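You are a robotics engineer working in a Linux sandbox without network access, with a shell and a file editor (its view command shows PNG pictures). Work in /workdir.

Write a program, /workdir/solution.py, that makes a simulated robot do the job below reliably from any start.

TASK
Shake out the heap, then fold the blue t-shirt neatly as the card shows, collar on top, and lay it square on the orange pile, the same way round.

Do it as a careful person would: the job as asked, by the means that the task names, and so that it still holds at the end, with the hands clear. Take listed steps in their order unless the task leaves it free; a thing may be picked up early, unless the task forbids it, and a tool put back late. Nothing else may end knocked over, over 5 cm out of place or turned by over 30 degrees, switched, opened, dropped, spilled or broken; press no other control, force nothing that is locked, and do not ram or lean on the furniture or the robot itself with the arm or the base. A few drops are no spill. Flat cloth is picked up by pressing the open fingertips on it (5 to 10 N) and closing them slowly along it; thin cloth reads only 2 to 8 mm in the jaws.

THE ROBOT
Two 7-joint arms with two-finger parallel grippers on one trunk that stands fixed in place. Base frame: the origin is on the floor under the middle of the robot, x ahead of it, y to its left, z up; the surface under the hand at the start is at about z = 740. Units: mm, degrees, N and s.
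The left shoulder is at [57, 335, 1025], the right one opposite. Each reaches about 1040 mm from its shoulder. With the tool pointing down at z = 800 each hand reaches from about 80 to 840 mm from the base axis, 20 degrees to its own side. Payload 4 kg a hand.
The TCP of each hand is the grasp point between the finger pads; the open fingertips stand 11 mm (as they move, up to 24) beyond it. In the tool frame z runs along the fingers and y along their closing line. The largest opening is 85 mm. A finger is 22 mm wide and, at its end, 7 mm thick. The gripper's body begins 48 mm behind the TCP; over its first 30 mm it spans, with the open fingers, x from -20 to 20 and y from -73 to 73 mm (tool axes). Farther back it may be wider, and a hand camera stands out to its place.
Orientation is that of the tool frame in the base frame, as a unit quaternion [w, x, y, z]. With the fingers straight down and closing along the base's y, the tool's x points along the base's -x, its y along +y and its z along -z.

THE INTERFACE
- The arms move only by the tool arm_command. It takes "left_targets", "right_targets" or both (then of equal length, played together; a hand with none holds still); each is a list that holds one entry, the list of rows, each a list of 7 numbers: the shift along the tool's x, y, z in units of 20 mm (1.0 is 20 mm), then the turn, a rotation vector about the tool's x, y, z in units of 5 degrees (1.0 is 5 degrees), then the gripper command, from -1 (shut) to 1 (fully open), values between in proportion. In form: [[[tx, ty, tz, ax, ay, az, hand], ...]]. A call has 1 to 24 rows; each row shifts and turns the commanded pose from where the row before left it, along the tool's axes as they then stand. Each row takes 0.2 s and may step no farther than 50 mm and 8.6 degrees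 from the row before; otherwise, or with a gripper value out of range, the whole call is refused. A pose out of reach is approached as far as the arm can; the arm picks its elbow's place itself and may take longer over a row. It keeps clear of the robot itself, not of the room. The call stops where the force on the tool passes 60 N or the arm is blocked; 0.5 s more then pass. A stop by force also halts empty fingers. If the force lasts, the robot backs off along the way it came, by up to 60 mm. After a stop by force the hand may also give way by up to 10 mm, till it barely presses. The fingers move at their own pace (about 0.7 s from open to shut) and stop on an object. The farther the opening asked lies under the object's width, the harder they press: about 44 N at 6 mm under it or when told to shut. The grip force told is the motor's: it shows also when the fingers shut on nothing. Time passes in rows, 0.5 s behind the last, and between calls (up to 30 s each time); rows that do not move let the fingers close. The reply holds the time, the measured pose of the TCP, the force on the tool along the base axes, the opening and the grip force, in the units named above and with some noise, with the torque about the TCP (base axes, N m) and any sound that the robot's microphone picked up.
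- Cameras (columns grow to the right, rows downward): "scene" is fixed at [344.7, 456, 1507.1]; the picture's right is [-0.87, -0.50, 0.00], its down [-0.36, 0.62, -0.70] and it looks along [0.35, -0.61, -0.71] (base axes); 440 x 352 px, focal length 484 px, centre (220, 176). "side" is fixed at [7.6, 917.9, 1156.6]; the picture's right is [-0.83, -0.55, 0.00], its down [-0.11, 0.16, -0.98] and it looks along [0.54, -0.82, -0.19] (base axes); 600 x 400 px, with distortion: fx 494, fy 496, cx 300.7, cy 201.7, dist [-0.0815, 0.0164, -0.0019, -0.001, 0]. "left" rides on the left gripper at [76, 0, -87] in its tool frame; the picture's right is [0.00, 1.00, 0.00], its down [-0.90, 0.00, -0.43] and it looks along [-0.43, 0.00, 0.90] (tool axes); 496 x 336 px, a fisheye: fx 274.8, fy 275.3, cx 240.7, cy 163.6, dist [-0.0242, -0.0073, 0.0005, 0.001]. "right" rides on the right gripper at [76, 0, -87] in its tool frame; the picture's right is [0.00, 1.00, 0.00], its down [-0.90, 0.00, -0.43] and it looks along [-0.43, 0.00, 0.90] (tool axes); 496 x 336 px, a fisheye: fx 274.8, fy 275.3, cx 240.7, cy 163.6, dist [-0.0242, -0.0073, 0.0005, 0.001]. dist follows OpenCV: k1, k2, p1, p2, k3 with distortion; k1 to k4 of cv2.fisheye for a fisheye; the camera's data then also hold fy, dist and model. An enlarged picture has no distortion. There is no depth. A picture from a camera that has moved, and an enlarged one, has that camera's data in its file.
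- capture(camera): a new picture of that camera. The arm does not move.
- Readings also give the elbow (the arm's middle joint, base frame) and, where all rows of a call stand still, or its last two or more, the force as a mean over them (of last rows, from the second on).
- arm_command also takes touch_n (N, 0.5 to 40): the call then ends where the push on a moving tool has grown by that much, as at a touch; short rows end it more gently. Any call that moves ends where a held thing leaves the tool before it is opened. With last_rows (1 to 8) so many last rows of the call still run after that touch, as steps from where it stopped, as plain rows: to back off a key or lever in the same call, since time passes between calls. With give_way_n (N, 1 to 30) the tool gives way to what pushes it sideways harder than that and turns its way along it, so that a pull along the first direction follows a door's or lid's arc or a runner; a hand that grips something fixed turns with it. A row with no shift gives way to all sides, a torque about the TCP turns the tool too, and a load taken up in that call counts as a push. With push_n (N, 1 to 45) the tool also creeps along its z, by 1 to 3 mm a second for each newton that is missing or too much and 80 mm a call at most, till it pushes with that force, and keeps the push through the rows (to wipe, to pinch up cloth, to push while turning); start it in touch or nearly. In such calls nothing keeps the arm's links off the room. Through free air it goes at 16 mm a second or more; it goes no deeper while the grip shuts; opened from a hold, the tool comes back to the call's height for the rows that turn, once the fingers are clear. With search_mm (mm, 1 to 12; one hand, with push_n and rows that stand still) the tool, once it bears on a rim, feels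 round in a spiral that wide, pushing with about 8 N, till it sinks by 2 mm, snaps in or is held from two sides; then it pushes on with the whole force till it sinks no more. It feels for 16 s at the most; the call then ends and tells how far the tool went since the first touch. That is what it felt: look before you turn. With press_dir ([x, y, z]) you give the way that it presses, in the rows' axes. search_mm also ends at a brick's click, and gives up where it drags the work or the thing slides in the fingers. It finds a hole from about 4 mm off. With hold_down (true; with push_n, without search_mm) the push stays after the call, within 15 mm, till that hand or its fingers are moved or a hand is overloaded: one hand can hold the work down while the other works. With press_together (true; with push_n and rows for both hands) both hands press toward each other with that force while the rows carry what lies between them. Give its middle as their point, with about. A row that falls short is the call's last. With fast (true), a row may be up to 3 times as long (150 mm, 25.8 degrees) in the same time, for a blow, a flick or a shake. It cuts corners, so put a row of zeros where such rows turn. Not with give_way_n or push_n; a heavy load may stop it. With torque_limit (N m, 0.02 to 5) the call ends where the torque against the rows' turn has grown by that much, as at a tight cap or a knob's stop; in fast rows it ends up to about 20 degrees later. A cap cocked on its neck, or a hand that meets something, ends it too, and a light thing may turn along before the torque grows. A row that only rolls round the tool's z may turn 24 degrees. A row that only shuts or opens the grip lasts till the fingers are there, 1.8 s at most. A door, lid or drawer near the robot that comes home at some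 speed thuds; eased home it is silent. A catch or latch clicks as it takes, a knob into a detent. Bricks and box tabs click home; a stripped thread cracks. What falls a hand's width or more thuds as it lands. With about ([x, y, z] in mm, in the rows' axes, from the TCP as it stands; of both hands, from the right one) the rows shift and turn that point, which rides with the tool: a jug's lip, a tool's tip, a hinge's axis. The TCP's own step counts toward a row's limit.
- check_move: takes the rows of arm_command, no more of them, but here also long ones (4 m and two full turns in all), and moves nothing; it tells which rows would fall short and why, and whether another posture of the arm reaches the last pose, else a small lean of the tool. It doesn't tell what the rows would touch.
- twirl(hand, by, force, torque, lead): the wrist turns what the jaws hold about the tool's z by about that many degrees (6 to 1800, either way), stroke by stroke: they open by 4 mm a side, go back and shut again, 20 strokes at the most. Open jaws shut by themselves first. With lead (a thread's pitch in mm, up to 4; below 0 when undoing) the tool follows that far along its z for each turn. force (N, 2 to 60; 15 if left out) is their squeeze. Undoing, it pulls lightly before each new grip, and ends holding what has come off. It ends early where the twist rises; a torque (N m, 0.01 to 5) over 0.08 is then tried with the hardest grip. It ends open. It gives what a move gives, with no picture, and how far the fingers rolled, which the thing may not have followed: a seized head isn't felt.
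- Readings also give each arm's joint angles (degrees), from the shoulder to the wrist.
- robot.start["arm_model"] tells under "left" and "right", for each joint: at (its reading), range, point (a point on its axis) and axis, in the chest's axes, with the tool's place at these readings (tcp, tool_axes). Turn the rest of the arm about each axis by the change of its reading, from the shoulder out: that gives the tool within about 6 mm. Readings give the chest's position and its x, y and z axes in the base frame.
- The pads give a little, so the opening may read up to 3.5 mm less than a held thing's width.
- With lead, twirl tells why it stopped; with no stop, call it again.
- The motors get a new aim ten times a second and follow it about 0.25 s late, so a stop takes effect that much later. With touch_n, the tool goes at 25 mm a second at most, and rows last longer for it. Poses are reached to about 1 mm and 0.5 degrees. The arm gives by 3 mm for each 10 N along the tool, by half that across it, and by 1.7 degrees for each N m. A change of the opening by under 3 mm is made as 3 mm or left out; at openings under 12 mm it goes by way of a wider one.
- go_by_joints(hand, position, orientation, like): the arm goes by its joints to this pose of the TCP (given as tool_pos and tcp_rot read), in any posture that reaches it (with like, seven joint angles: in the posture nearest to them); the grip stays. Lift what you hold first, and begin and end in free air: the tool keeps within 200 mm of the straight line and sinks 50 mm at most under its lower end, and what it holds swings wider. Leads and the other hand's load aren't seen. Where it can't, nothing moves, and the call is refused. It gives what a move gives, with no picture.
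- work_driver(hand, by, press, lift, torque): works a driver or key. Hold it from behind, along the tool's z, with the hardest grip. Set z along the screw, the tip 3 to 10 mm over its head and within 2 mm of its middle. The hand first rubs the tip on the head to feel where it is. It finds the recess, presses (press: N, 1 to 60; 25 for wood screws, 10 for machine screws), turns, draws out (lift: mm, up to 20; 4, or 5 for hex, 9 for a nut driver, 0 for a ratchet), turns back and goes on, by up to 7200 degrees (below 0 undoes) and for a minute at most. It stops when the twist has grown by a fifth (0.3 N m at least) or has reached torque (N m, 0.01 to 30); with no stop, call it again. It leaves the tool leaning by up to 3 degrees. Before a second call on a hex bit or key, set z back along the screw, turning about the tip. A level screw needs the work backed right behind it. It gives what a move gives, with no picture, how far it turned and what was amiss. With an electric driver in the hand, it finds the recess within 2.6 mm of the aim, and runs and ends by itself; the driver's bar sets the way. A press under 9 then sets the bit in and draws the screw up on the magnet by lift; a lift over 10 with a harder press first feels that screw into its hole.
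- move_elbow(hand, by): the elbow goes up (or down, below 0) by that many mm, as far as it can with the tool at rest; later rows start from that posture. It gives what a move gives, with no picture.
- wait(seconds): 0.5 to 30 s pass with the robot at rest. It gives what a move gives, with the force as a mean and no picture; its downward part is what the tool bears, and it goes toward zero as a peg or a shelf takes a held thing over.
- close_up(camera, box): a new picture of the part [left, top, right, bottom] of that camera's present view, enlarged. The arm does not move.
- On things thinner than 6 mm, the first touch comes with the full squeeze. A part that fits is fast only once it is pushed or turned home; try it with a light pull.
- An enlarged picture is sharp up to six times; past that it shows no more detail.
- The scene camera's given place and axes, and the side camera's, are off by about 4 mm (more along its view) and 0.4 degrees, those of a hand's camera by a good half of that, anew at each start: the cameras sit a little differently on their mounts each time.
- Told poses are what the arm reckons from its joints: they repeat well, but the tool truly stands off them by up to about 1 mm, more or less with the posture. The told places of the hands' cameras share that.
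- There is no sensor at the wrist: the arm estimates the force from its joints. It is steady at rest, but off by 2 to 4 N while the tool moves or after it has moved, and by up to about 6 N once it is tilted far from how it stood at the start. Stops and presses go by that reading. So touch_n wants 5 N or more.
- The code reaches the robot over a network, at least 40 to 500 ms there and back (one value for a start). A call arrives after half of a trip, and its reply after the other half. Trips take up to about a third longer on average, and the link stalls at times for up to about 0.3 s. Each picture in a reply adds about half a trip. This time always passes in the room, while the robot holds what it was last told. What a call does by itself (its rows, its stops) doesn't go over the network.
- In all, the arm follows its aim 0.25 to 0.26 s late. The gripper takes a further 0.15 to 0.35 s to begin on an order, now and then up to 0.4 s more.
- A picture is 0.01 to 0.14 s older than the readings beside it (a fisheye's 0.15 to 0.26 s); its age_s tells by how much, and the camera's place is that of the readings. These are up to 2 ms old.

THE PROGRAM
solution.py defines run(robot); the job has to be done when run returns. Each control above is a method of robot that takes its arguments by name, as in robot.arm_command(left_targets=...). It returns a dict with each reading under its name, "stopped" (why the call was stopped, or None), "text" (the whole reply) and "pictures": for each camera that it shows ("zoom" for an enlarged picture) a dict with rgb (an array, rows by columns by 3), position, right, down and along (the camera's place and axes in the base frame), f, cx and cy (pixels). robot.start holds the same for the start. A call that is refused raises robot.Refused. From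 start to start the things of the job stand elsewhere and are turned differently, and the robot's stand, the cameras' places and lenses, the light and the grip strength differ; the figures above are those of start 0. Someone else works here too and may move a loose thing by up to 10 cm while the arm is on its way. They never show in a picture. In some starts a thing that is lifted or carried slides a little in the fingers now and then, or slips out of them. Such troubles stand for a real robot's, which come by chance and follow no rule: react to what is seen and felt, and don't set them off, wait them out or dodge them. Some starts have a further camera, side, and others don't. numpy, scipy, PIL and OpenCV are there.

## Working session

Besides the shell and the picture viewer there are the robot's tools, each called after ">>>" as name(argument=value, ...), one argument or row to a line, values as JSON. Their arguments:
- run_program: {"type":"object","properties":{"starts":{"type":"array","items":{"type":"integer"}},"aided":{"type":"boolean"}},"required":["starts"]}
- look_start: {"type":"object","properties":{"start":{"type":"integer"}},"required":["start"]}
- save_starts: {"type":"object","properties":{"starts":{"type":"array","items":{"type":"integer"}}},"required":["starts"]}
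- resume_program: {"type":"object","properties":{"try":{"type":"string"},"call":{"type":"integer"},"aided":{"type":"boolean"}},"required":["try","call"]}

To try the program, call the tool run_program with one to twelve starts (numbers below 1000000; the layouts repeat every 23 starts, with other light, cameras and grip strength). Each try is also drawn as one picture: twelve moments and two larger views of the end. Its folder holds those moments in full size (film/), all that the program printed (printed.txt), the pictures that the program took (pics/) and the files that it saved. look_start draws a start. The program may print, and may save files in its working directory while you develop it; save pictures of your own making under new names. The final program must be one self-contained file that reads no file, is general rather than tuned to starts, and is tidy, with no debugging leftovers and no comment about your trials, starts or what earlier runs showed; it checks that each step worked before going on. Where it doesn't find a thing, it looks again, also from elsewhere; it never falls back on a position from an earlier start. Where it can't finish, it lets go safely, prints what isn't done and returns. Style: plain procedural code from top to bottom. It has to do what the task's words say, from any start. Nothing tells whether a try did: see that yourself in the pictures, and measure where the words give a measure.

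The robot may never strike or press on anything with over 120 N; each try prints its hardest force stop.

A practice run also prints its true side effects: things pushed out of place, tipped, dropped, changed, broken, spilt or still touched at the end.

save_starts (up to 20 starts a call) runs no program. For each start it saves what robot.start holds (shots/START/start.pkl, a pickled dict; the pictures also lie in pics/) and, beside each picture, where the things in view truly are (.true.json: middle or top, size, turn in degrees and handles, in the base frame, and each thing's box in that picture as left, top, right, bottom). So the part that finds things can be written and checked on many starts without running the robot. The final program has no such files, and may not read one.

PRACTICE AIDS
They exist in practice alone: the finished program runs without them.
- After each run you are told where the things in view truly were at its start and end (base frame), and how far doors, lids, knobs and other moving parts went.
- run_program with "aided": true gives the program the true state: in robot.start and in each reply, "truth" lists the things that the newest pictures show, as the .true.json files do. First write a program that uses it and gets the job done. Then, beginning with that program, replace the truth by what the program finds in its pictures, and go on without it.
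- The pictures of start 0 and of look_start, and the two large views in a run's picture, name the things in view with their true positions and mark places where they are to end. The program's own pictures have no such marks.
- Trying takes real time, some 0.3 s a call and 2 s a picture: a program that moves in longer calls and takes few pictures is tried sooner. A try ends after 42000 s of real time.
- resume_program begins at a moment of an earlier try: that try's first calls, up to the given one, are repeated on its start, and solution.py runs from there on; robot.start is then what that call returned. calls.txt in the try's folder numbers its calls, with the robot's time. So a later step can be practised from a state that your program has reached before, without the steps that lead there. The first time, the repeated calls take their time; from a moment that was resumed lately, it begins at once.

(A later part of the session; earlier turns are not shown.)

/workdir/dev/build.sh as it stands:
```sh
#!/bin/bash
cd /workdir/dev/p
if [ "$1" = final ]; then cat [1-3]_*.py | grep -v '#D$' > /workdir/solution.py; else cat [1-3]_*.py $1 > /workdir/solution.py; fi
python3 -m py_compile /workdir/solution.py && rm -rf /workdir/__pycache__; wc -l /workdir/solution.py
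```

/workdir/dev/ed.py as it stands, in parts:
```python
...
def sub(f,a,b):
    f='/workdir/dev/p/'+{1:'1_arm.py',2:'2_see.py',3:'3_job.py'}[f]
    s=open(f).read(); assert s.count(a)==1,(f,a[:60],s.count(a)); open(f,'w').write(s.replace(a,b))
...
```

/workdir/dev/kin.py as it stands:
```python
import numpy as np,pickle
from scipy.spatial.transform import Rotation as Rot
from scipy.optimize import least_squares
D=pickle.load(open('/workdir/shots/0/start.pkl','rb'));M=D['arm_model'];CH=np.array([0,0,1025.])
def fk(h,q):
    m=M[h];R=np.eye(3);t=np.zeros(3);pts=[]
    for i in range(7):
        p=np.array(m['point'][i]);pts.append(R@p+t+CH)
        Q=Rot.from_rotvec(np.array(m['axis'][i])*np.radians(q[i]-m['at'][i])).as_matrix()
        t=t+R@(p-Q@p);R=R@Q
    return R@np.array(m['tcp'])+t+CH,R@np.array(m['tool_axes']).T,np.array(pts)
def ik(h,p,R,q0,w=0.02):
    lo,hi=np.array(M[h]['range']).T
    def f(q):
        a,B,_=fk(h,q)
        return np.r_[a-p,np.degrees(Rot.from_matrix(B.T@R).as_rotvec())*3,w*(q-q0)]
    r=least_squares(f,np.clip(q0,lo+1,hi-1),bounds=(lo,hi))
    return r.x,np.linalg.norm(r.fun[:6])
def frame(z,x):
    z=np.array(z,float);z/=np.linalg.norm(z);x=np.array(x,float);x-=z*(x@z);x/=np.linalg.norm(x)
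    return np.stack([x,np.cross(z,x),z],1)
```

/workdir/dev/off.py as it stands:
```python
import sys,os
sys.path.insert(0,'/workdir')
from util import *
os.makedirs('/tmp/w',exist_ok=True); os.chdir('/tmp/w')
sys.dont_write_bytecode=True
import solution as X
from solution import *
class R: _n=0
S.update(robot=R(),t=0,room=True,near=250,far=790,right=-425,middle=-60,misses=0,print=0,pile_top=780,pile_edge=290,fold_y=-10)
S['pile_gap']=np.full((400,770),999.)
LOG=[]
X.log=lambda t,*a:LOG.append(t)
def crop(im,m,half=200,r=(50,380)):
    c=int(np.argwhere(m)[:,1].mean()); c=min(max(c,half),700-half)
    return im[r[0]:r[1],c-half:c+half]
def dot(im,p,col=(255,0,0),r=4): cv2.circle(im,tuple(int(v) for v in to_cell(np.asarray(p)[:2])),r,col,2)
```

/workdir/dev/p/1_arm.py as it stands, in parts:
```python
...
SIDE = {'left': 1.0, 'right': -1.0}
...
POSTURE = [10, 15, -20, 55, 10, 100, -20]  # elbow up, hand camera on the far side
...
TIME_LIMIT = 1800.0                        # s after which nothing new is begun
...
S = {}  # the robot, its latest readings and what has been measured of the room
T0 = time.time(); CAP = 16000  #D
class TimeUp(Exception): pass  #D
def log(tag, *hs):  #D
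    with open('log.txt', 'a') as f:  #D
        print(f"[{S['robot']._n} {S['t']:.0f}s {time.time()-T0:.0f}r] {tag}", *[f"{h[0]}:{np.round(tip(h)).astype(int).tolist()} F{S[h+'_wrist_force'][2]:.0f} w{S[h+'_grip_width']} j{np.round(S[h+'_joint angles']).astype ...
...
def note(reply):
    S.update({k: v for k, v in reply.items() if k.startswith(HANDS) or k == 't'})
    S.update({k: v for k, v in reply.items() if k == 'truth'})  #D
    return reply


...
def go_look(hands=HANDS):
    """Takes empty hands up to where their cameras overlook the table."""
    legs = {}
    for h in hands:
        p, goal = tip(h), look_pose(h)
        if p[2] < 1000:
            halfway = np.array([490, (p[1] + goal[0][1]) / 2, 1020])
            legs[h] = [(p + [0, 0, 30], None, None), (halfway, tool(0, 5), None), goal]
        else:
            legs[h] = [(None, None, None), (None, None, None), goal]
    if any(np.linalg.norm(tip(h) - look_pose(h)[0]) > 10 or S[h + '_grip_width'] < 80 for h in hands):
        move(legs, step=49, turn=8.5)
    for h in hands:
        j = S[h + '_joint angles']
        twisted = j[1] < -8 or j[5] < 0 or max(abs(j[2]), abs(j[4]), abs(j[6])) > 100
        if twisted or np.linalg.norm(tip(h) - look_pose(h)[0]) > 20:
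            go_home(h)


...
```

```bash
cd /workdir/dev; sed -n 320,610p p/3_job.py; cat ed.py judge.py
```

```text
    log('turned', *HANDS)  #D
    let_go(targets, 30, -stroke * out)
    return True


def side_places(mask, shirt, side):
    """Where the sleeve and the hem's corner are pinched to fold one side in."""
    back, out = heading(shirt['az']), side * left_of(heading(shirt['az']))
    edge = outline(mask)
    from_hem = (shirt['hem'] - edge) @ back
    sleeve = edge[(from_hem > shirt['length'] - 140) & (from_hem < shirt['length'] - 65)]
    corner = corner_of(mask, shirt['hem'] + out * SHIRT_WIDTH / 2, out + back)
    extra = 3 * min(S['misses'], 3)
    return {'sleeve': sleeve[np.argmax(sleeve @ (out - 0.25 * back))] - (22 + extra) * unit(out - 0.3 * back),
            'hem': corner - (16 + extra) * out - 17 * back}


def fold_side(mask, flat, shirt, side, line, parts):
    """Folds a side's parts (hand -> 'sleeve' or 'hem') in, over the line that lies so far out from the middle.

    flat is the mask in which these parts still lay spread out.
    """
    back, out = heading(shirt['az']), side * left_of(heading(shirt['az']))
    now, before = side_places(mask, shirt, side), side_places(flat, shirt, side)
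    grips, targets = {}, {}
    for h, part in parts.items():
        lean = lean_under(h, now[part], now.get(parts.get(OTHER[h]))) if side < 0 else 0
        R = pinch_rotation(h, now[part], out, lean=lean)
        grips[h] = edge_grip(mask, now[part], R, out + (back if part == 'hem' else -back) * 0.8)
        # The fold runs a little farther in at the hem, so that the lower half ends up hidden under the upper one.
        beyond = (before[part] - shirt['hem']) @ out - (line - 7 if part == 'hem' else line)
        targets[h] = before[part] - (2 * beyond - 6) * out
    save('side', [g[0] for g in grips.values()] + list(targets.values()))  #D
    return try_pinch(grips) and turn_over(targets, out, 10 if side > 0 else 13, 0.7, 20, 24)


def aim_at_collar(mask, shirt, width):
    shirt['az'] -= np.degrees(find_collar(mask, shirt['hem'], shirt['az'], width)[0] / shirt['length'])


def draw_left(mask, shirt):
    """Draws a shirt that lies far to the right back by its first fold, so that both arms have room at its other side.

    Returns its mask, or None where it has not come along straight.
    """
    for _ in range(3):
        goal = min(S['pile_edge'] - 165, -30)
        by = goal - shirt['hem'][1]
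        if by < 45 or goal < -100:
            break
        back, out = heading(shirt['az']), left_of(heading(shirt['az']))
        stations = -np.arange(30.0, 91, 10)
        before = profile(mask, shirt['hem'], shirt['az'], stations)[0]
        place = {h: shirt['hem'] + s * back + (profile(mask, shirt['hem'], shirt['az'], [s])[1][0] - inset) * out
                 for h, s, inset in (('left', 100 - shirt['length'], 24), ('right', -28, 31 + 3 * min(S['misses'], 2)))}
        grips = {h: edge_grip(mask, p, pinch_rotation(h, p, out, lean=12), out, 4) for h, p in place.items()}
        save('slide', [g[0] for g in grips.values()])  #D
        if try_pinch(grips):
            legs = {h: [reach(h, tip(h) + [0, y, 6], rotation(h)) for y in (10, by + 10)] for h in HANDS}
            if carry(legs, step=25):
                log('slid', *HANDS)  #D
                let_go(HANDS, 36, 14 * out)
        mask = look(6)
        if mask is None:
            return None
        moved = profile(mask, shirt['hem'], shirt['az'], stations)[0] - before
        if np.ptp(moved) > 40 or not -40 < np.median(moved) < by + 40:
            return None
        shirt['hem'] = shirt['hem'] + np.median(moved) * out
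        aim_at_collar(mask, shirt, 112)
        log(f"slid to {shirt['hem'].round()} az {shirt['az']:.1f}"); save('slid')  #D
    return mask


def fold_sides(mask, shirt, width):
    """Folds both sides in. Returns the strip's mask, or None where it is crooked or the collar is off its middle."""
    aim_at_collar(mask, shirt, 200)
    stations = -np.arange(15, shirt['length'] - 50, 10)
    for side in (1, -1):
        steps = [{'left': 'sleeve', 'right': 'hem'}]
        if side < 0:
            mask = draw_left(mask, shirt)
            go_home('right')  # with its elbow out, the right arm leaves room for the left hand under it
            if shirt['hem'][1] < -125:  # out of the left hand's reach
                steps = [{'right': 'hem'}, {'right': 'sleeve'}]
                if S.get('variant'): steps = steps[::-1]  #D
        flat = mask
        for parts in steps:
            for _ in range(3):
                if mask is None:
                    return None
                folded = fold_side(mask, flat if len(steps) > 1 else mask, shirt, side, width / 2 - 4 * side, parts)
                mask = look(6)
                if folded or not S['misses']:
                    break
        if mask is None:
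            return None
        right, left = profile(mask, shirt['hem'], shirt['az'], stations)
        edge = left if side > 0 else -right
        log(f'side {side} left {left[::4].astype(int).tolist()} right {right[::4].astype(int).tolist()}')  #D
        if edge.max() > width / 2 + 27 or np.median(edge) < width / 2 - 28 or edge[1:].min() < 0:
            save('badside')  #D
            return None
    offset, lies_open = find_collar(mask, shirt['hem'], shirt['az'], 112)
    left, right = np.median(left[-15:]), np.median(right[-15:])
    log(f'sides off {offset - (left + right) / 2:.0f} wide {left - right - width:.0f} {lies_open}'); save('strip')  #D
    return mask if lies_open and abs(offset - (left + right) / 2) < 14 and abs(left - right - width) < 20 else None


def fold_hem_up(mask, az):
    """Brings the hem of the strip up to the collar. Tells whether that was done."""
    strip = box_of(mask, az)
    log(f'strip {strip}')  #D
    back, side = heading(strip['az']), left_of(heading(strip['az']))
    collar = strip['middle'] - back * strip['length'] / 2
    goal = collar + (38 + max(SHIRT_LENGTH - 6 - strip['length'], 0)) * back
    right, left = profile(mask, strip['middle'], strip['az'], [strip['length'] / 2 - 30])
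    grips, targets = {}, {}
    for h, across in (('left', left[0] - 28), ('right', right[0] + 28)):
        end = -profile(mask, strip['middle'], strip['az'] + 90, [across])[0][0]
        p = strip['middle'] + across * side + (end - 28 - 3 * min(S['misses'], 2)) * back
        if h == 'left':
            choices = (-70, 20), (-65, 25), (-55, 28), (-65, 34), (-60, 39), (-55, 43), (-45, 43)
        else:
            choices = (-90, -12), (-105, -15), (-120, -20)
        rotations = [tool(strip['az'] + camera, lean) for camera, lean in choices]
        rotations = [swing(R, -R[:2, 1] * np.sign(R[:2, 1] @ back), 3) for R in rotations]
        grips[h] = edge_grip(mask, p, min(rotations, key=lambda R: strain(h, above(p, 0), R)), back, 4)
        targets[h] = goal + SIDE[h] * (left[0] - right[0] - 56) / 2 * side
    save('half', [g[0] for g in grips.values()])  #D
    return try_pinch(grips) and turn_over(targets, back, 18, 0.75, 0, 16)


def find_packet(az, pile):
    """The mask and box of the folded shirt, or None twice where it is not of about the pile's size."""
    mask = look(10)
    if mask is None:
        return None, None
    packet = box_of(mask, az)
    log(f"packet {packet['middle'].round()} az {packet['az']:.1f} {packet['length']:.0f} x {packet['width']:.0f} fill {area(mask) / packet['length'] / packet['width']:.3f}")  #D
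    if abs(packet['length'] - pile['length']) > 30 or abs(packet['width'] - pile['width']) > 30:
        save('badpacket')  #D
        return None, None
    return mask, packet


def fold(mask, shirt, pile):
    """Folds the flat shirt as the card shows. Returns the packet's mask and box, or None twice."""
    mask = fold_sides(mask, shirt, pile['width'])
    for _ in range(3):
        if mask is None:
            break
        if fold_hem_up(mask, shirt['az']):
            return find_packet(shirt['az'], pile)
        mask = look(6) if S['misses'] else None
    return None, None


# ---------------------------------------------------------------- stacking

def side_by_side(packet):
    """The camera side and the lean of each hand, with which the two have room close beside each other."""
    if packet['middle'][1] < -150:
        return {'left': (-85, 25), 'right': (-70, -12)}
    return {'left': (70, -12), 'right': (85, 25)}


def packet_legs(packet, stations, span):
    """Legs for both hands that carry the packet, from stations of (middle, height, azimuth of the packet)."""
    return {h: [reach(h, above(p + SIDE[h] * span / 2 * heading(az + 90), z), tool(az + camera, lean))
                for p, z, az in stations]
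            for h, (camera, lean) in side_by_side(packet).items()}


def lay_on_pile(mask, packet, pile):
    """Lifts the packet by the corners of its fold and trails it onto the pile, which turns it face up."""
    az, inset, span = packet['az'], 28 + 3 * min(S['misses'], 2), packet['width'] - 56
    back, grips = heading(az), {}
    for h, (camera, lean) in side_by_side(packet).items():
        p = packet['middle'] + SIDE[h] * span / 2 * left_of(back)
        p = p + (profile(mask, p, az - 90, [0])[1][0] - inset) * back
        grips[h] = edge_grip(mask, p, swing(tool(az + camera, lean), -back, 3), back, 8)
    save('carry', [g[0] for g in grips.values()])  #D
    if not try_pinch(grips):
        return False
    middle, span, _ = held_pair()
    head, rise = heading(pile['az']), S['pile_top'] - TABLE
    goal = pile['middle'] - head * (pile['length'] / 2 - inset + 9)
    lift = [(middle - s * back, z, az) for s, z in ((20, 70), (80, 150), (130, rise + 235))]
    if not carry(packet_legs(packet, lift + [(goal + 225 * head, rise + 225, pile['az'])] * 3, span + 4), step=40):
        return False
    log('over', *HANDS)  #D
    trail = [(goal + s * head, rise + z, pile['az']) for s, z in ((185, 180), (88, 112), (18, 45), (0, 14))]
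    if not carry(packet_legs(packet, trail, span + 4), step=23):
        return False
    log('down', *HANDS)  #D
    let_go(HANDS, 36, -14 * head)
    move({h: [(tip(h) + [0, 0, 60], None, None)] for h in HANDS})
    go_look(['right'])
    return True


def pat_down(pile):
    """Pats the top of the pile flat with the open fingers."""
    places = [pile['middle'] + along * heading(pile['az']) + across * heading(pile['az'] + 90)
              for along in (65, 0, -65) for across in (-28, 28)]
    move({'left': [reach('left', np.array([*p, S['pile_top'] + z]), tool(wrap(pile['az'], 180)), 85)
                   for p in places for z in (55, 25, 5, 5, 55)]})


def stack_faults(pile):
    """Looks at the shirt on the pile and names what is amiss with it."""
    go_over_pile()
    image = top_view('left', S['pile_top'] + 18)[0]
    (mask, yellow), bare = shirt_in(image), pile_in(image)
    rim = (tints(image)[0] > 0.25) & (image[..., 2] > 25) & (distance_to(mask) < 30)  # beyond the white lettering
    mask = largest(morph(mask | rim, cv2.MORPH_CLOSE, 12))
    S['pile_gap'] = np.minimum(S['pile_gap'], distance_to(bare))
    S['seen'] = S['robot']._n; S['mask'] = mask; S['img'] = image; logtruth(); save('end')  #D
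    if area(mask) < 20000 or area(yellow) < 2000:
        return ['it is not lying face up on the pile']
    turn = wrap(cv2.minAreaRect(outline(mask).astype(np.float32))[2] - pile['az'], 90)
    axes = np.array([heading(pile['az'] + turn), heading(pile['az'] + turn + 90)])
    ends = np.percentile((points(mask) - pile['middle']) @ axes.T, [0, 2, 98, 100], axis=0)
    size = np.array([pile['length'], pile['width']]) + 12  # with the rounded edges, which lie in shadow
    excess, shift = ends[3] - ends[0] - size, (ends[3] + ends[0]) / 2
    sticking_out = np.diff(ends, axis=0)[::2].max() - 4
    emblem = axes @ (points(yellow).mean(0) - pile['middle']) - shift
    log(f"stack excess {excess.round()} shift {shift.round()} turn {turn:.1f} out {sticking_out:.0f} {np.diff(ends, axis=0)[::2].round().tolist()} emblem {emblem.round()} {area(yellow)} bare {area(bare)}")  #D
    limit = 18 if S['t'] < TIME_LIMIT / 2 else 23  # well within the allowed 25 mm while there is time to fold it anew
    faults = {'its size is off': np.abs(excess).max() > limit,
              'its edges are off': (np.abs(shift) + np.abs(excess) / 2).max() > limit or area(bare) > 5000,
              'it lies askew': abs(turn) > 7,
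              'something sticks out': sticking_out > 14,
              'its collar is not in the middle': abs(emblem[1]) > limit - 2 or emblem[0] > 0}
    return [fault for fault, found in faults.items() if found]


def do_job():
    """Returns what is not done."""
    for h in HANDS:
        go_home(h)
    if not any(survey(shift) for shift in (0, 40, -40)):
        return ['the table and the pile were not found, so the shirt was left as it lay']
    S['pile_top'] = feel_pile()
    pile = measure_pile()
    if pile is None:
        return ['the pile could not be measured, so the shirt was left as it lay']
    undone = []
    while may_go_on():
        undone = ['the shirt is not spread out, folded or stacked']
        mask, shirt = spread()
        if shirt is None:
            continue
        undone = ['the shirt is not folded or stacked']
        mask, packet = fold(mask, shirt, pile)
        for _ in range(3):
            if packet is None:
                break
            pile = measure_pile() or pile
            go_look()
            if lay_on_pile(mask, packet, pile):
                pat_down(pile)
                undone = stack_faults(pile)
                log(f'faults {undone}')  #D
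                if not undone or S['t'] > TIME_LIMIT - 300:
                    return undone
                break
            mask, packet = find_packet(packet['az'], pile) if S['misses'] else (None, None)
    return undone


def run(robot):
    S.update(robot=robot, aim={}, opening={h: 85 for h in HANDS}, middle=0.0, misses=0, knocks=0, lost=False)
    note(robot.start)
    try:
        undone = do_job()
    except (robot.Refused, ValueError) as trouble:
        undone = [f'the shirt is not stacked, as a move was refused or a picture made no sense ({trouble})']
    put_down()
    go_look([h for h in HANDS if tip(h)[2] < 1000])
    print('Not done: ' + '; '.join(undone) + '.' if undone else 'The shirt is folded and lies on the pile.')

_run = run  #D
def run(robot):  #D
    try: _run(robot)  #D
    except TimeUp: log('TIME UP')  #D
import re
def sub(f,a,b):
    f='/workdir/dev/p/'+{1:'1_arm.py',2:'2_see.py',3:'3_job.py'}[f]
    s=open(f).read(); assert s.count(a)==1,(f,a[:60],s.count(a)); open(f,'w').write(s.replace(a,b))
def func(f,name,new):
    f='/workdir/dev/p/'+{1:'1_arm.py',2:'2_see.py',3:'3_job.py'}[f]
    s=open(f).read(); m=re.search(r'^def '+name+r'\(.*?(?=^def |^# ----|^_run|\Z)',s,re.S|re.M); assert m,name
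    open(f,'w').write(s[:m.start()]+(new.strip('\n')+'\n\n\n' if new else '')+s[m.end():])
import sys; sys.path.insert(0,'/workdir/dev')
from off import *
def judge(run,piles,cols=6,w=255):
    """piles: start -> true (x, y, turn) of the top orange shirt. Draws its true outline (189 x 229) on the last picture."""
    L=[];N=[]
    for d in rundirs(run):
        s=int(d.split('start')[-1])
        if s not in piles: continue
        x,y,turn=piles[s]; az=turn+90; mid=np.array([x,y],float)
        best=None
        for f in sorted(glob.glob(d+'/pics/*_left.png')+glob.glob(d+'/pics/*_right.png'),key=lambda f:int(os.path.basename(f).split('_')[0]))[-1:]: pic=load(f)
        u,v=np.meshgrid(np.arange(150,-150,-1.),np.arange(160,-160,-1.))
        P=mid+v[...,None]*heading(az)+u[...,None]*left_of(heading(az))
        px=project(pic,np.dstack([P,np.full(u.shape,797.)])).astype(np.float32)
        o=cv2.remap(pic['rgb'],px[...,0],px[...,1],cv2.INTER_CUBIC)
        g=np.log(cv2.GaussianBlur(o.astype(np.float32),(0,0),1.2)+6); b=g[...,2]-g[...,0]
        tb=np.median(np.r_[b[:15].ravel(),b[:,-15:].ravel()]); m=(b-tb>0.25)&(o[...,2]>25)
        m=largest(cv2.morphologyEx(cv2.morphologyEx(m.astype(np.uint8),cv2.MORPH_OPEN,np.ones((3,3))),cv2.MORPH_CLOSE,np.ones((27,27))))
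        r,c=np.nonzero(m); top,bot,lf,rt=160-r.min(),r.max()-160,150-c.min(),c.max()-150
        med=[np.median([160-r[c==k].min() for k in range(80,220,4)]),np.median([r[c==k].max()-160 for k in range(80,220,4)]),np.median([150-c[r==k].min() for k in range(80,250,4)]),np.median([c[r==k].max()-150 for k in range(80,250,4)])]
        ye=(b-tb<-0.45)&(g[...,1]-g[...,0]>-0.25)&m&(o[...,0]>90); ey=150-np.nonzero(ye)[1].mean()-(lf-rt)/2
        print(s,f'size {lf+rt} x {top+bot} (189 x 229)  edges collar/fold/left/right {top-114.5:+.0f} {bot-114.5:+.0f} {lf-94.5:+.0f} {rt-94.5:+.0f}  beyond median edge {top-med[0]:.0f} {bot-med[1]:.0f} {lf-med[2]:.0f} {rt-med[3]:.0f}  emblem off {ey:+.0f}')
        cv2.rectangle(o,(150-94,160-114),(150+94,160+114),(255,0,0),1); L.append(o);N.append(s)
    sheet(L,cols=cols,w=w,labels=N)
```

```bash
cd /workdir/dev; cat > /tmp/e.py <<'EOF'
from ed import *
sub(1, """        twisted = j[1] < -8 or j[5] < 0 or max(abs(j[2]), abs(j[4]), abs(j[6])) > 100
""", """        twisted = j[1] < -8 or j[5] < 0 or max(abs(j[2]), abs(j[4]), abs(j[6])) > 100
        twisted = twisted or SIDE[h] * (j[2] - POSTURE[2]) < -40
""")
sub(3, """    note(robot.start)
    try:""", """    note(robot.start)
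    S['variant'] = int(robot.start['pictures']['left']['rgb'].sum()) % 2; log(f"variant {S['variant']}")  #D
    try:""")
sub(3, "    sticking_out = np.diff(ends, axis=0)[::2].max() - 4\n", "    sticking_out = (np.diff(ends, axis=0)[::2] - [[4, 4], [8, 4]]).max()  # the collar's end is rounded\n")
sub(3, "    limit = 18 if S['t'] < TIME_LIMIT / 2 else 23  # well within the allowed 25 mm while there is time to fold it anew\n",
       "    limit = 15 if S['t'] < TIME_LIMIT / 2 else 23  # well within the allowed 25 mm while there is time to fold it anew\n")
sub(3, "sticking_out > 14,", "sticking_out > 0.6 * limit,")
EOF
python3 /tmp/e.py; grep -h "stack excess" /workdir/runs/02[3-6]*/*/log.txt 2>/dev/null | cut -c1-200 | head -60; ls /workdir/runs | tail -5; ls /workdir/runs/$(ls /workdir/runs | tail -1) | head
```

```text
027_start88
027_start92
027_start93
027_start94
027_start96
calls.txt
film
film.png
pics
printed.txt
solution.pyTraceback (most recent call last):
  File "/tmp/e.py", line 1, in <module>
    from ed import *
ModuleNotFoundError: No module named 'ed'
```

```bash
cd /workdir/dev; PYTHONPATH=. python3 /tmp/e.py; ls /workdir/runs/026_start86; for f in /workdir/runs/02[2-6]*/; do g=$(find $f -name log.txt); [ -n "$g" ] && echo "$(basename $f) $(grep -h 'stack excess' $g | cut -c1-200)"; done | grep stack
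```

```text
calls.txt
film.png
log.txt
m000.png
m015.png
m024.png
m033.png
m040.png
m049.png
m058.png
m065.png
m070.png
m076.png
m082.png
m086.png
m092.png
m098.png
m112.png
m115.png
m125.png
m134.png
m141.png
m149.png
m151.png
m158.png
m166.png
m175.png
m182.png
m184.png
m191.png
m199.png
m207.png
m214.png
m220.png
m226.png
m230.png
m238.png
m247.png
m256.png
m263.png
m271.png
m280.png
m285.png
m290.png
m297.png
m299.png
m306.png
m314.png
m322.png
m329.png
m334.png
m340.png
m345.png
m350.png
m356.png
m362.png
m368.png
m382.png
printed.txt
solution.py
v000_survey.png
v015_tail.png
v024_tail.png
v033_tail.png
v040_diag.png
v049_pair.png
v058_flap.png
v065_opened.png
v065_side.png
v070_side.png
v076_slide.png
v082_side.png
v082_slid.png
v086_side.png
v092_half.png
v098_carry.png
v112_end.png
v115_tail.png
v125_tail.png
v134_tail.png
v141_diag.png
v149_apex.png
v151_tail.png
v158_diag.png
v166_pair.png
v175_flap.png
v182_opened.png
v184_tail.png
v191_diag.png
v199_pair.png
v207_flap.png
v214_opened.png
v214_side.png
v220_slide.png
v226_side.png
v226_slid.png
v230_side.png
v238_tail.png
v247_tail.png
v256_tail.png
v263_diag.png
v271_pair.png
v280_flap.png
v285_flap.png
v285_opened.png
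v290_flap.png
v290_opened.png
v297_opened.png
v299_tail.png
v306_diag.png
v314_pair.png
v322_flap.png
v329_opened.png
v329_side.png
v334_side.png
v340_slide.png
v345_slid.png
v345_slide.png
v350_slid.png
v350_slide.png
v356_side.png
v356_slid.png
v362_half.png
v368_carry.png
v382_end.png
023_start35 [89 312s 3530r] stack excess [-10. -15.] shift [-5. -3.] turn -0.2 out 9 emblem [-18. -13.] 3592.0 bare 320.0 fill 0.895
[106 338s 3679r] stack excess [ -9. -14.] shift [-4. -2.] turn 0.1 out 7 emblem [-18. -14.] 3340.0 bare 0.0 fill 0.897
023_start38 [87 286s 2961r] stack excess [17. -2.] shift [ 5. -4.] turn -8.6 out 8 emblem [-25.  -8.] 3636.0 bare 0.0 fill 0.827
[104 313s 3123r] stack excess [ 8. -7.] shift [ 5. -6.] turn -3.1 out 6 emblem [-23.  -4.] 3348.0 bare 0.0 fill 0.945
023_start42 [81 270s 2984r] stack excess [-3. -0.] shift [-3.  3.] turn 3.9 out 5 emblem [-23.  12.] 2612.0 bare 248.0 fill 0.895
[98 296s 3129r] stack excess [-1.  0.] shift [-3.  3.] turn 3.7 out 5 emblem [-27.  12.] 2684.0 bare 256.0 fill 0.897
023_start46 [87 290s 3202r] stack excess [3. 8.] shift [4. 2.] turn -11.4 out 13 emblem [-23. -20.] 3556.0 bare 1008.0 fill 0.816
[104 318s 3389r] stack excess [3. 9.] shift [6. 2.] turn -11.5 out 13 emblem [-23. -20.] 3488.0 bare 812.0 fill 0.795
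024_start53 [92 303s 5446r] stack excess [-2. -3.] shift [13. -5.] turn 3.0 out 6 [[8.0, 8.0], [10.0, 5.0]] emblem [-11.   6.] 3616.0 bare 0.0
024_start54 [95 316s 5070r] stack excess [4. 1.] shift [5. 7.] turn -2.3 out 9 [[8.0, 6.0], [8.0, 13.0]] emblem [-15.  -4.] 3640.0 bare 0.0
024_start56 [91 284s 5059r] stack excess [-1. -0.] shift [ 8. -6.] turn -1.7 out 4 [[6.0, 8.0], [8.0, 8.0]] emblem [-21.  -4.] 3444.0 bare 0.0
024_start57 [93 280s 4893r] stack excess [ 11. -12.] shift [12. -2.] turn -1.9 out 9 [[9.0, 5.0], [13.0, 5.0]] emblem [-5.  6.] 3796.0 bare 0.0
024_start61 [94 344s 5777r] stack excess [ 6. -9.] shift [ 5. -3.] turn -2.4 out 6 [[8.0, 6.0], [10.0, 7.0]] emblem [-22.   1.] 3576.0 bare 0.0
025_start62 [262 830s 12431r] stack excess [ 1. -2.] shift [ 8. -9.] turn -3.0 out 8 [[8.0, 4.0], [10.0, 12.0]] emblem [-25.  -7.] 3408.0 bare 460.0
025_start64 [235 810s 12313r] stack excess [2. 2.] shift [ 1. -3.] turn 1.9 out 9 [[8.0, 7.0], [13.0, 7.0]] emblem [-22.  -2.] 3636.0 bare 0.0
025_start65 [156 538s 8768r] stack excess [-5.  2.] shift [ 2. -6.] turn 0.1 out 20 [[24.0, 9.0], [11.0, 7.0]] emblem [-30.  -5.] 3300.0 bare 0.0
025_start69 [215 678s 11034r] stack excess [3. 4.] shift [-5. -5.] turn -0.9 out 8 [[8.0, 6.0], [12.0, 8.0]] emblem [-19. -12.] 3144.0 bare 0.0
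025_start70 [226 750s 11935r] stack excess [4. 5.] shift [-2. -4.] turn -1.8 out 8 [[6.0, 6.0], [12.0, 6.0]] emblem [-28.  -5.] 2968.0 bare 0.0
025_start71 [142 491s 8419r] stack excess [ 9. -0.] shift [-3. -0.] turn -1.5 out 10 [[8.0, 6.0], [14.0, 10.0]] emblem [-26. -15.] 3436.0 bare 424.0
025_start72 [99 322s 4945r] stack excess [  1. -17.] shift [-3. -5.] turn -5.3 out 10 [[7.0, 5.0], [14.0, 6.0]] emblem [-25.   1.] 3584.0 bare 0.0
025_start73 [194 634s 10520r] stack excess [3. 2.] shift [ 1. -2.] turn -0.2 out 9 [[8.0, 6.0], [13.0, 10.0]] emblem [-21. -10.] 3420.0 bare 0.0
025_start74 [93 279s 4472r] stack excess [ 3. 22.] shift [-1. -8.] turn -3.8 out 11 [[8.0, 10.0], [10.0, 15.0]] emblem [-23. -11.] 3752.0 bare 0.0
[207 635s 10622r] stack excess [ 1. 15.] shift [ 1. -9.] turn 0.9 out 9 [[9.0, 13.0], [11.0, 5.0]] emblem [-24.   6.] 3688.0 bare 0.0
025_start78 [221 785s 12018r] stack excess [  9. -11.] shift [-1. -5.] turn -0.9 out 8 [[7.0, 5.0], [12.0, 7.0]] emblem [-16.  -1.] 3580.0 bare 0.0
025_start81 [202 692s 11231r] stack excess [ 4. -4.] shift [-4.  0.] turn 1.4 out 8 [[8.0, 6.0], [12.0, 5.0]] emblem [-27.  -1.] 3652.0 bare 0.0
026_start109 [195 697s 5613r] stack excess [ 6. -9.] shift [ 8. -6.] turn 0.3 out 6 [[7.0, 7.0], [10.0, 6.0]] emblem [-12.  -7.] 3664.0 bare 0.0
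026_start132 [117 356s 3017r] stack excess [-1.  2.] shift [-3. -4.] turn -0.4 out 10 [[7.0, 7.0], [14.0, 6.0]] emblem [-26.  -5.] 3456.0 bare 0.0
026_start155 [103 320s 2861r] stack excess [-3.  8.] shift [ 6. -2.] turn -0.9 out 9 [[7.0, 8.0], [9.0, 13.0]] emblem [-26. -13.] 3644.0 bare 0.0
026_start75 [194 652s 5464r] stack excess [-2. -2.] shift [-8. -5.] turn -1.8 out 10 [[8.0, 8.0], [14.0, 4.0]] emblem [-27.  -2.] 3408.0 bare 0.0
026_start76 [147 460s 4105r] stack excess [ 5. -0.] shift [ 3. -1.] turn 1.3 out 6 [[7.0, 6.0], [10.0, 7.0]] emblem [-19.  -5.] 3604.0 bare 0.0
026_start77 [229 751s 6253r] stack excess [6. 5.] shift [ 2. -6.] turn -0.1 out 6 [[7.0, 6.0], [10.0, 6.0]] emblem [-12. -10.] 3676.0 bare 0.0
026_start79 [126 386s 3339r] stack excess [10.  4.] shift [5. 2.] turn 3.2 out 5 [[9.0, 8.0], [9.0, 6.0]] emblem [-9.  0.] 3536.0 bare 0.0
026_start80 [123 410s 3871r] stack excess [1. 3.] shift [ 3. -1.] turn 2.0 out 5 [[8.0, 9.0], [8.0, 6.0]] emblem [-13.  16.] 3844.0 bare 0.0
[237 786s 6209r] stack excess [-0. -4.] shift [-3.  0.] turn 0.8 out 8 [[8.0, 6.0], [12.0, 9.0]] emblem [-25.   3.] 3404.0 bare 0.0
026_start82 [133 407s 3685r] stack excess [-3. -3.] shift [-4. -4.] turn -3.3 out 7 [[7.0, 7.0], [11.0, 7.0]] emblem [-25.  -4.] 3512.0 bare 0.0
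026_start83 [99 312s 2747r] stack excess [ 8. -1.] shift [2. 3.] turn 0.5 out 8 [[9.0, 6.0], [11.0, 12.0]] emblem [-27.  -9.] 3700.0 bare 0.0
026_start86 [112 338s 2929r] stack excess [ -3. -17.] shift [-2. -4.] turn -0.5 out 9 [[7.0, 6.0], [13.0, 5.0]] emblem [-30. -18.] 3720.0 bare 0.0
[382 1175s 8513r] stack excess [4. 9.] shift [ 1. -2.] turn 3.0 out 8 [[6.0, 8.0], [12.0, 6.0]] emblem [-16. -21.] 3516.0 bare 0.0
026_start95 [202 658s 5088r] stack excess [-3.  7.] shift [ 5. -3.] turn 3.6 out 5 [[6.0, 8.0], [9.0, 6.0]] emblem [-16.  -0.] 3328.0 bare 0.0
```

```bash
cd /workdir/dev; cat > /tmp/e.py <<'EOF'
from ed import *
sub(3, "    limit = 15 if S['t'] < TIME_LIMIT / 2 else 23  # well within the allowed 25 mm while there is time to fold it anew\n",
       "    limit, stick, off_middle = (15, 9, 16) if S['t'] < TIME_LIMIT / 2 else (23, 14, 21)  # stricter while there is time\n")
sub(3, "sticking_out > 0.6 * limit,", "sticking_out > stick,")
sub(3, "abs(emblem[1]) > limit - 2 or", "abs(emblem[1]) > off_middle or")
sub(1, "CAP = 16000", "CAP = 9000")
EOF
PYTHONPATH=. python3 /tmp/e.py; ./build.sh; cat /tmp/t3.py; cat mock.py | head -80
```

```text
1224 /workdir/solution.py
import sys; sys.path.insert(0,'/workdir/dev')
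from mock import *
py=float(sys.argv[1]); near=float(sys.argv[2]); what=sys.argv[3]
r=setup(near=near,far=near+525,right=py-820,pile=(near+230,py)); S['lost']=False
print('middle',S['middle'],'fold_y',S['fold_y'],hem_place())
d='/workdir/runs/026_start83'
def shifted(n,dy):
    m=np.array(Image.open(d+f'/m{n:03d}.png'))>0; m=np.pad(m,((0,0),(0,70))); return np.roll(m,(int((256-near)/2),int(-dy/2)),(0,1))
Q=[]
def lk(*a,**k):
    go_look(k.get('hands',HANDS)); return Q.pop(0)
X.look=lk
H=hem_place()
if 's' in what:
    Q[:]=[shifted(n,py-295) for n in (15,23,31,38)]
    print(shake_out()); go_look(); print(hang_by_sleeves(shifted(46,S['middle']+160),S['dropped'])); go_look()
    m=shirt_mask(H,0,'d'); print(open_flap(m,measure(m,find_hem(m,0)),0)); go_look()
if 'f' in what:
    def half(hem,az):
        P=np.array([(0,85),(-420,90),(-438,60),(-430,0),(-438,-60),(-410,-150),(-338,-247),(-254,-203),(-261,-160),(0,-158)],float)
        xy=np.array(hem)+P@np.array([heading(az),left_of(heading(az))])
        m=np.zeros((400,770),np.uint8); cv2.fillPoly(m,[np.rint(to_cell(xy)*8).astype(np.int32)],1,shift=3); return m>0
    Q[:]=[half(H,0),half(H,0),shirt_mask(H,0,'strip')]
    print(fold_sides(shirt_mask(H,0),dict(hem=H,az=0.,length=430),178) is not None)
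    print(fold_hem_up(shirt_mask(H,0,'strip'),0)); go_look()
    pk=box_of(shirt_mask(H,0,'packet'),0); pile=dict(middle=np.array([near+230,py]),az=float(sys.argv[4]),length=218,width=178)
    go_over_pile(); go_look(); print(lay_on_pile(shirt_mask(H,0,'packet'),pk,pile)); pat_down(pile); go_over_pile()
from off import *
import kin
from scipy.spatial.transform import Rotation as Rot
class Mock:
    _n=0
    class Refused(Exception): pass
    def __init__(s,ik=True):
        s.t=0; s.ik=ik; s.q={h:np.array([10,10,-19,51,10,107,-25.]) for h in HANDS}; s.w={h:85 for h in HANDS}
        s.P={h:kin.fk(h,s.q[h])[:2] for h in HANDS}; s.worst=[]
    def rep(s):
        r=dict(stopped=None,text='',t=s.t,pictures={'scene':None,'left':None,'right':None})
        for h in HANDS:
            p,R=s.P[h]; x,y,z,w=Rot.from_matrix(R).as_quat()
            r.update({h+'_tool_pos':p.tolist(),h+'_tcp_rot':[w,x,y,z],h+'_grip_width':max(s.w[h],3),h+'_wrist_force':[0,0,0],h+'_joint angles':s.q[h].tolist()})
        return r
    def capture(s,camera): return s.rep()
    def go_by_joints(s,hand,position,orientation,like):
        w,x,y,z=orientation; s.P[hand]=np.array(position),Rot.from_quat([x,y,z,w]).as_matrix(); s.q[hand]=kin.ik(hand,*s.P[hand],np.array(like,float))[0]; s.t+=5; return s.rep()
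    def arm_command(s,left_targets=None,right_targets=None,fast=False,**o):
        s._n+=1; T={h:t[0] for h,t in (('left',left_targets),('right',right_targets)) if t}
        n={len(t) for t in T.values()}; assert len(n)==1; n=n.pop(); assert 1<=n<=24
        bad=[];mind=999;minj6=999;j7=0
        for i in range(n):
            for h,t in T.items():
                r=np.array(t[i]); k=3 if fast else 1
                assert np.linalg.norm(r[:3])*20<=50*k and np.linalg.norm(r[3:6])*5<=8.6*k and -1<=r[6]<=1,r
                p,R=s.P[h]; s.P[h]=p+R@r[:3]*20,R@Rot.from_rotvec(np.radians(r[3:6]*5)).as_matrix(); s.w[h]=(r[6]+1)*42.5
                if s.ik:
                    s.q[h],e=kin.ik(h,*s.P[h],s.q[h]); minj6=min(minj6,s.q[h][5]); j7=max(j7,abs(s.q[h][6]))
                    if e>3: bad.append((h[0],i,int(e)))
            if s.ik:
                pts={}
                for h in HANDS:
                    p,R,J=kin.fk(h,s.q[h]); pts[h]=np.concatenate([np.linspace(J[3],J[5],6),np.linspace(J[5],p-80*R[:,2],6)])
                mind=min(mind,np.linalg.norm(pts['left'][:,None]-pts['right'][None],axis=2).min())
        s.t+=0.2*n+0.7
        if s.ik: print(f'  call {s._n} rows {n} t{s.t:.0f}',*[f'{h[0]}{np.round(s.P[h][0]).astype(int).tolist()} j{np.round(s.q[h]).astype(int).tolist()}'.replace(', ',',') for h in T],f'gap {mind:.0f} j6min {minj6:.0f} j7max {j7:.0f}','BAD %s'%bad[:4] if bad else '')
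        return s.rep()
def shirt_mask(hem,az,stage='flat'):
    P={'flat':[(0,158),(-261,160),(-254,203),(-338,247),(-410,150),(-438,60),(-430,0)],'d':[(0,158),(-230,160),(-315,250),(-317,0)],
       'strip':[(0,93),(-420,93),(-438,60),(-430,0)],'packet':[(-218,93),(-420,93),(-438,60),(-430,0)]}[stage]
    P=np.array(P+[(a,-b) for a,b in P[::-1]],float); xy=np.array(hem)+P@np.array([heading(az),left_of(heading(az))])
    m=np.zeros((400,770),np.uint8); cv2.fillPoly(m,[np.rint(to_cell(xy)*8).astype(np.int32)],1,shift=3); return m>0
def setup(near=255,far=790,right=-425,pile=(435,391),ik=True):
    r=Mock(ik); S.update(robot=r,aim={},opening={h:85 for h in HANDS},misses=0,knocks=0,variant=0,pile_top=780,near=near,far=far,right=right,print=0); note(r.rep())
    m=np.zeros((400,770),np.uint8); a,b=to_cell([[pile[0]+110,pile[1]+90],[pile[0]-110,pile[1]-90]]).astype(int); m[a[1]:b[1],a[0]:b[0]]=1; note_pile(m>0)
    X.log=lambda t,*a:print(t[:200]); X.save=lambda *a:None; go_look(); return r
```

```bash
cd /workdir; for f in runs/02[3-6]*/; do g=$f/log.txt; [ -f $g ] && s=${f##*start} && s=${s%/} && echo "$((s%23)) $(grep -h -m1 'survey near' $g | cut -d']' -f2-) | $(grep -h -m1 '] pile' $g | cut -d']' -f2- | cut -c1-50)"; done | sort -n -u
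```

```text
0  survey near 260.0 right -420.0 far 818.0 middle -58 fold_y 0 |  pile [436. 398.] az -3.7 216 x 175 [117. 126. 141
1  survey near 258.0 right -422.0 far 806.0 middle -56 fold_y 0 |  pile [454. 399.] az 1.1 216 x 174 [121. 129. 143.
2  survey near 206.0 right -472.0 far 734.0 middle -104 fold_y -36 |  pile [404. 351.] az 2.0 221 x 178 [121. 131. 143.
3  survey near 258.0 right -520.0 far 796.0 middle -159 fold_y -98 |  pile [494. 298.] az -3.7 217 x 178 [121. 134. 143
4  survey near 256.0 right -426.0 far 784.0 middle -61 fold_y 0 |  pile [454. 394.] az 6.7 220 x 180 [122. 132. 144.
5  survey near 256.0 right -420.0 far 818.0 middle -64 fold_y -8 |  pile [455. 397.] az -12.4 216 x 179 [122. 132. 14
6  survey near 258.0 right -424.0 far 784.0 middle -56 fold_y 0 |  pile [455. 398.] az 1.7 218 x 177 [121. 135. 144.
7  survey near 208.0 right -516.0 far 738.0 middle -160 fold_y -104 |  pile [447. 294.] az 8.9 222 x 182 [123. 134. 142.
8  survey near 258.0 right -520.0 far 790.0 middle -161 fold_y -102 |  pile [424. 297.] az -7.0 219 x 178 [116. 134. 142
9  survey near 258.0 right -472.0 far 774.0 middle -109 fold_y -46 |  pile [423. 348.] az 8.5 219 x 177 [118. 133. 144.
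10  survey near 258.0 right -474.0 far 780.0 middle -110 fold_y -46 |  pile [437. 341.] az 1.2 219 x 178 [119. 131. 145.
11  survey near 258.0 right -426.0 far 810.0 middle -60 fold_y 0 |  pile [498. 395.] az 5.0 219 x 178 [115. 127. 144.
12  survey near 250.0 right -412.0 far 794.0 middle -59 fold_y -6 |  pile [477. 405.] az -18.9 220 x 180 [123. 135. 14
13  survey near 308.0 right -524.0 far 824.0 middle -158 fold_y -92 |  pile [457. 296.] az 0.8 219 x 180 [121. 135. 143.
14  survey near 262.0 right -524.0 far 768.0 middle -163 fold_y -102 |  pile [441. 297.] az -5.1 215 x 177 [121. 134. 144
15  survey near 264.0 right -428.0 far 838.0 middle -59 fold_y 0 |  pile [411. 399.] az -0.2 220 x 178 [117. 129. 139
16  survey near 206.0 right -470.0 far 754.0 middle -105 fold_y -40 |  pile [420. 345.] az 2.8 218 x 176 [117. 131. 139.
17  survey near 258.0 right -618.0 far 784.0 middle -260 fold_y -202 |  pile [486. 196.] az -3.1 217 x 178 [119. 129. 145
18  survey near 206.0 right -424.0 far 726.0 middle -68 fold_y -12 |  pile [386. 395.] az 17.2 220 x 176 [121. 129. 141
19  survey near 208.0 right -466.0 far 742.0 middle -103 fold_y -40 |  pile [403. 346.] az 1.6 219 x 176 [115. 131. 137.
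```

```bash
cd /workdir/dev; for a in "42 205" "92 255" "142 255" "142 205"; do echo "=== $a"; timeout 500 python3 /tmp/t3.py $a sf 0 2>&1 | awk '/BAD/||/middle/||/True|False|Error|Trace/{print substr($0,1,190)} /gap/{for(i=1;i<=NF;i++) if($i=="gap"&&$(i+1)<175) print "GAP",substr($0,1,170)}' & done > /tmp/o.txt; wait; cat /tmp/o.txt | head -60
```

```text
=== 42 205
=== 92 255
=== 142 255
=== 142 205
middle -311.0 fold_y -296.0 [ 738. -296.]
True
True
measure hem=[738.0, -296.0] az=0.0 misfit=3.0 length=319.0 hem_waves=0.0 side_waves=12.0 shoulders=[319.0, 319.0] sleeves=[249.0, 249.0] face_up=False
True
GAP   call 42 rows 15 t141 l[445,60,1290] j[34,22,-16,34,17,114,-40] r[445,-320,1290] j[-10,6,-14,56,2,105,-3] gap 160 j6min 27 j7max 79 
sides off 4 wide 9 True
True
strip {'middle': array([ 521., -297.]), 'az': np.float64(0.0), 'length': np.float64(436.0), 'width': np.float64(186.0)}
True
True
middle -270 fold_y -246.0 [ 688. -246.]
True
True
measure hem=[689.0, -246.0] az=0.0 misfit=3.0 length=319.0 hem_waves=0.0 side_waves=14.0 shoulders=[319.0, 319.0] sleeves=[248.0, 248.0] face_up=False
True
GAP   call 43 rows 15 t145 l[445,60,1290] j[41,21,1,35,9,114,-36] r[445,-320,1290] j[-12,6,-16,56,3,105,-3] gap 159 j6min 23 j7max 68 
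sides off 4 wide 9 True
True
strip {'middle': array([ 471., -247.]), 'az': np.float64(-1.5777218104420236e-30), 'length': np.float64(436.0), 'width': np.float64(186.0)}
True
True
middle -270 fold_y -246.0 [ 738. -246.]
True
True
measure hem=[738.0, -246.0] az=0.0 misfit=3.0 length=319.0 hem_waves=0.0 side_waves=14.0 shoulders=[319.0, 319.0] sleeves=[248.0, 248.0] face_up=False
True
GAP   call 42 rows 15 t142 l[445,60,1290] j[36,22,-11,34,15,114,-38] r[445,-320,1290] j[-12,6,-17,56,3,105,-3] gap 160 j6min 23 j7max 75 
sides off 4 wide 9 True
True
strip {'middle': array([ 521., -247.]), 'az': np.float64(-1.5777218104420236e-30), 'length': np.float64(436.0), 'width': np.float64(186.0)}
True
True
middle -361.0 fold_y -346.0 [ 688. -346.]
True
True
measure hem=[689.0, -346.0] az=0.0 misfit=3.0 length=319.0 hem_waves=0.0 side_waves=14.0 shoulders=[319.0, 319.0] sleeves=[248.0, 248.0] face_up=False
True
GAP   call 42 rows 17 t147 l[445,60,1290] j[33,22,-17,34,18,114,-40] r[445,-320,1290] j[-26,7,-34,56,6,105,-6] gap 160 j6min 32 j7max 82 
sides off 4 wide 9 True
True
strip {'middle': array([ 471., -347.]), 'az': np.float64(1.6020862131287423e-14), 'length': np.float64(436.00000000000006), 'width': np.float64(186.0)}
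True
True
```

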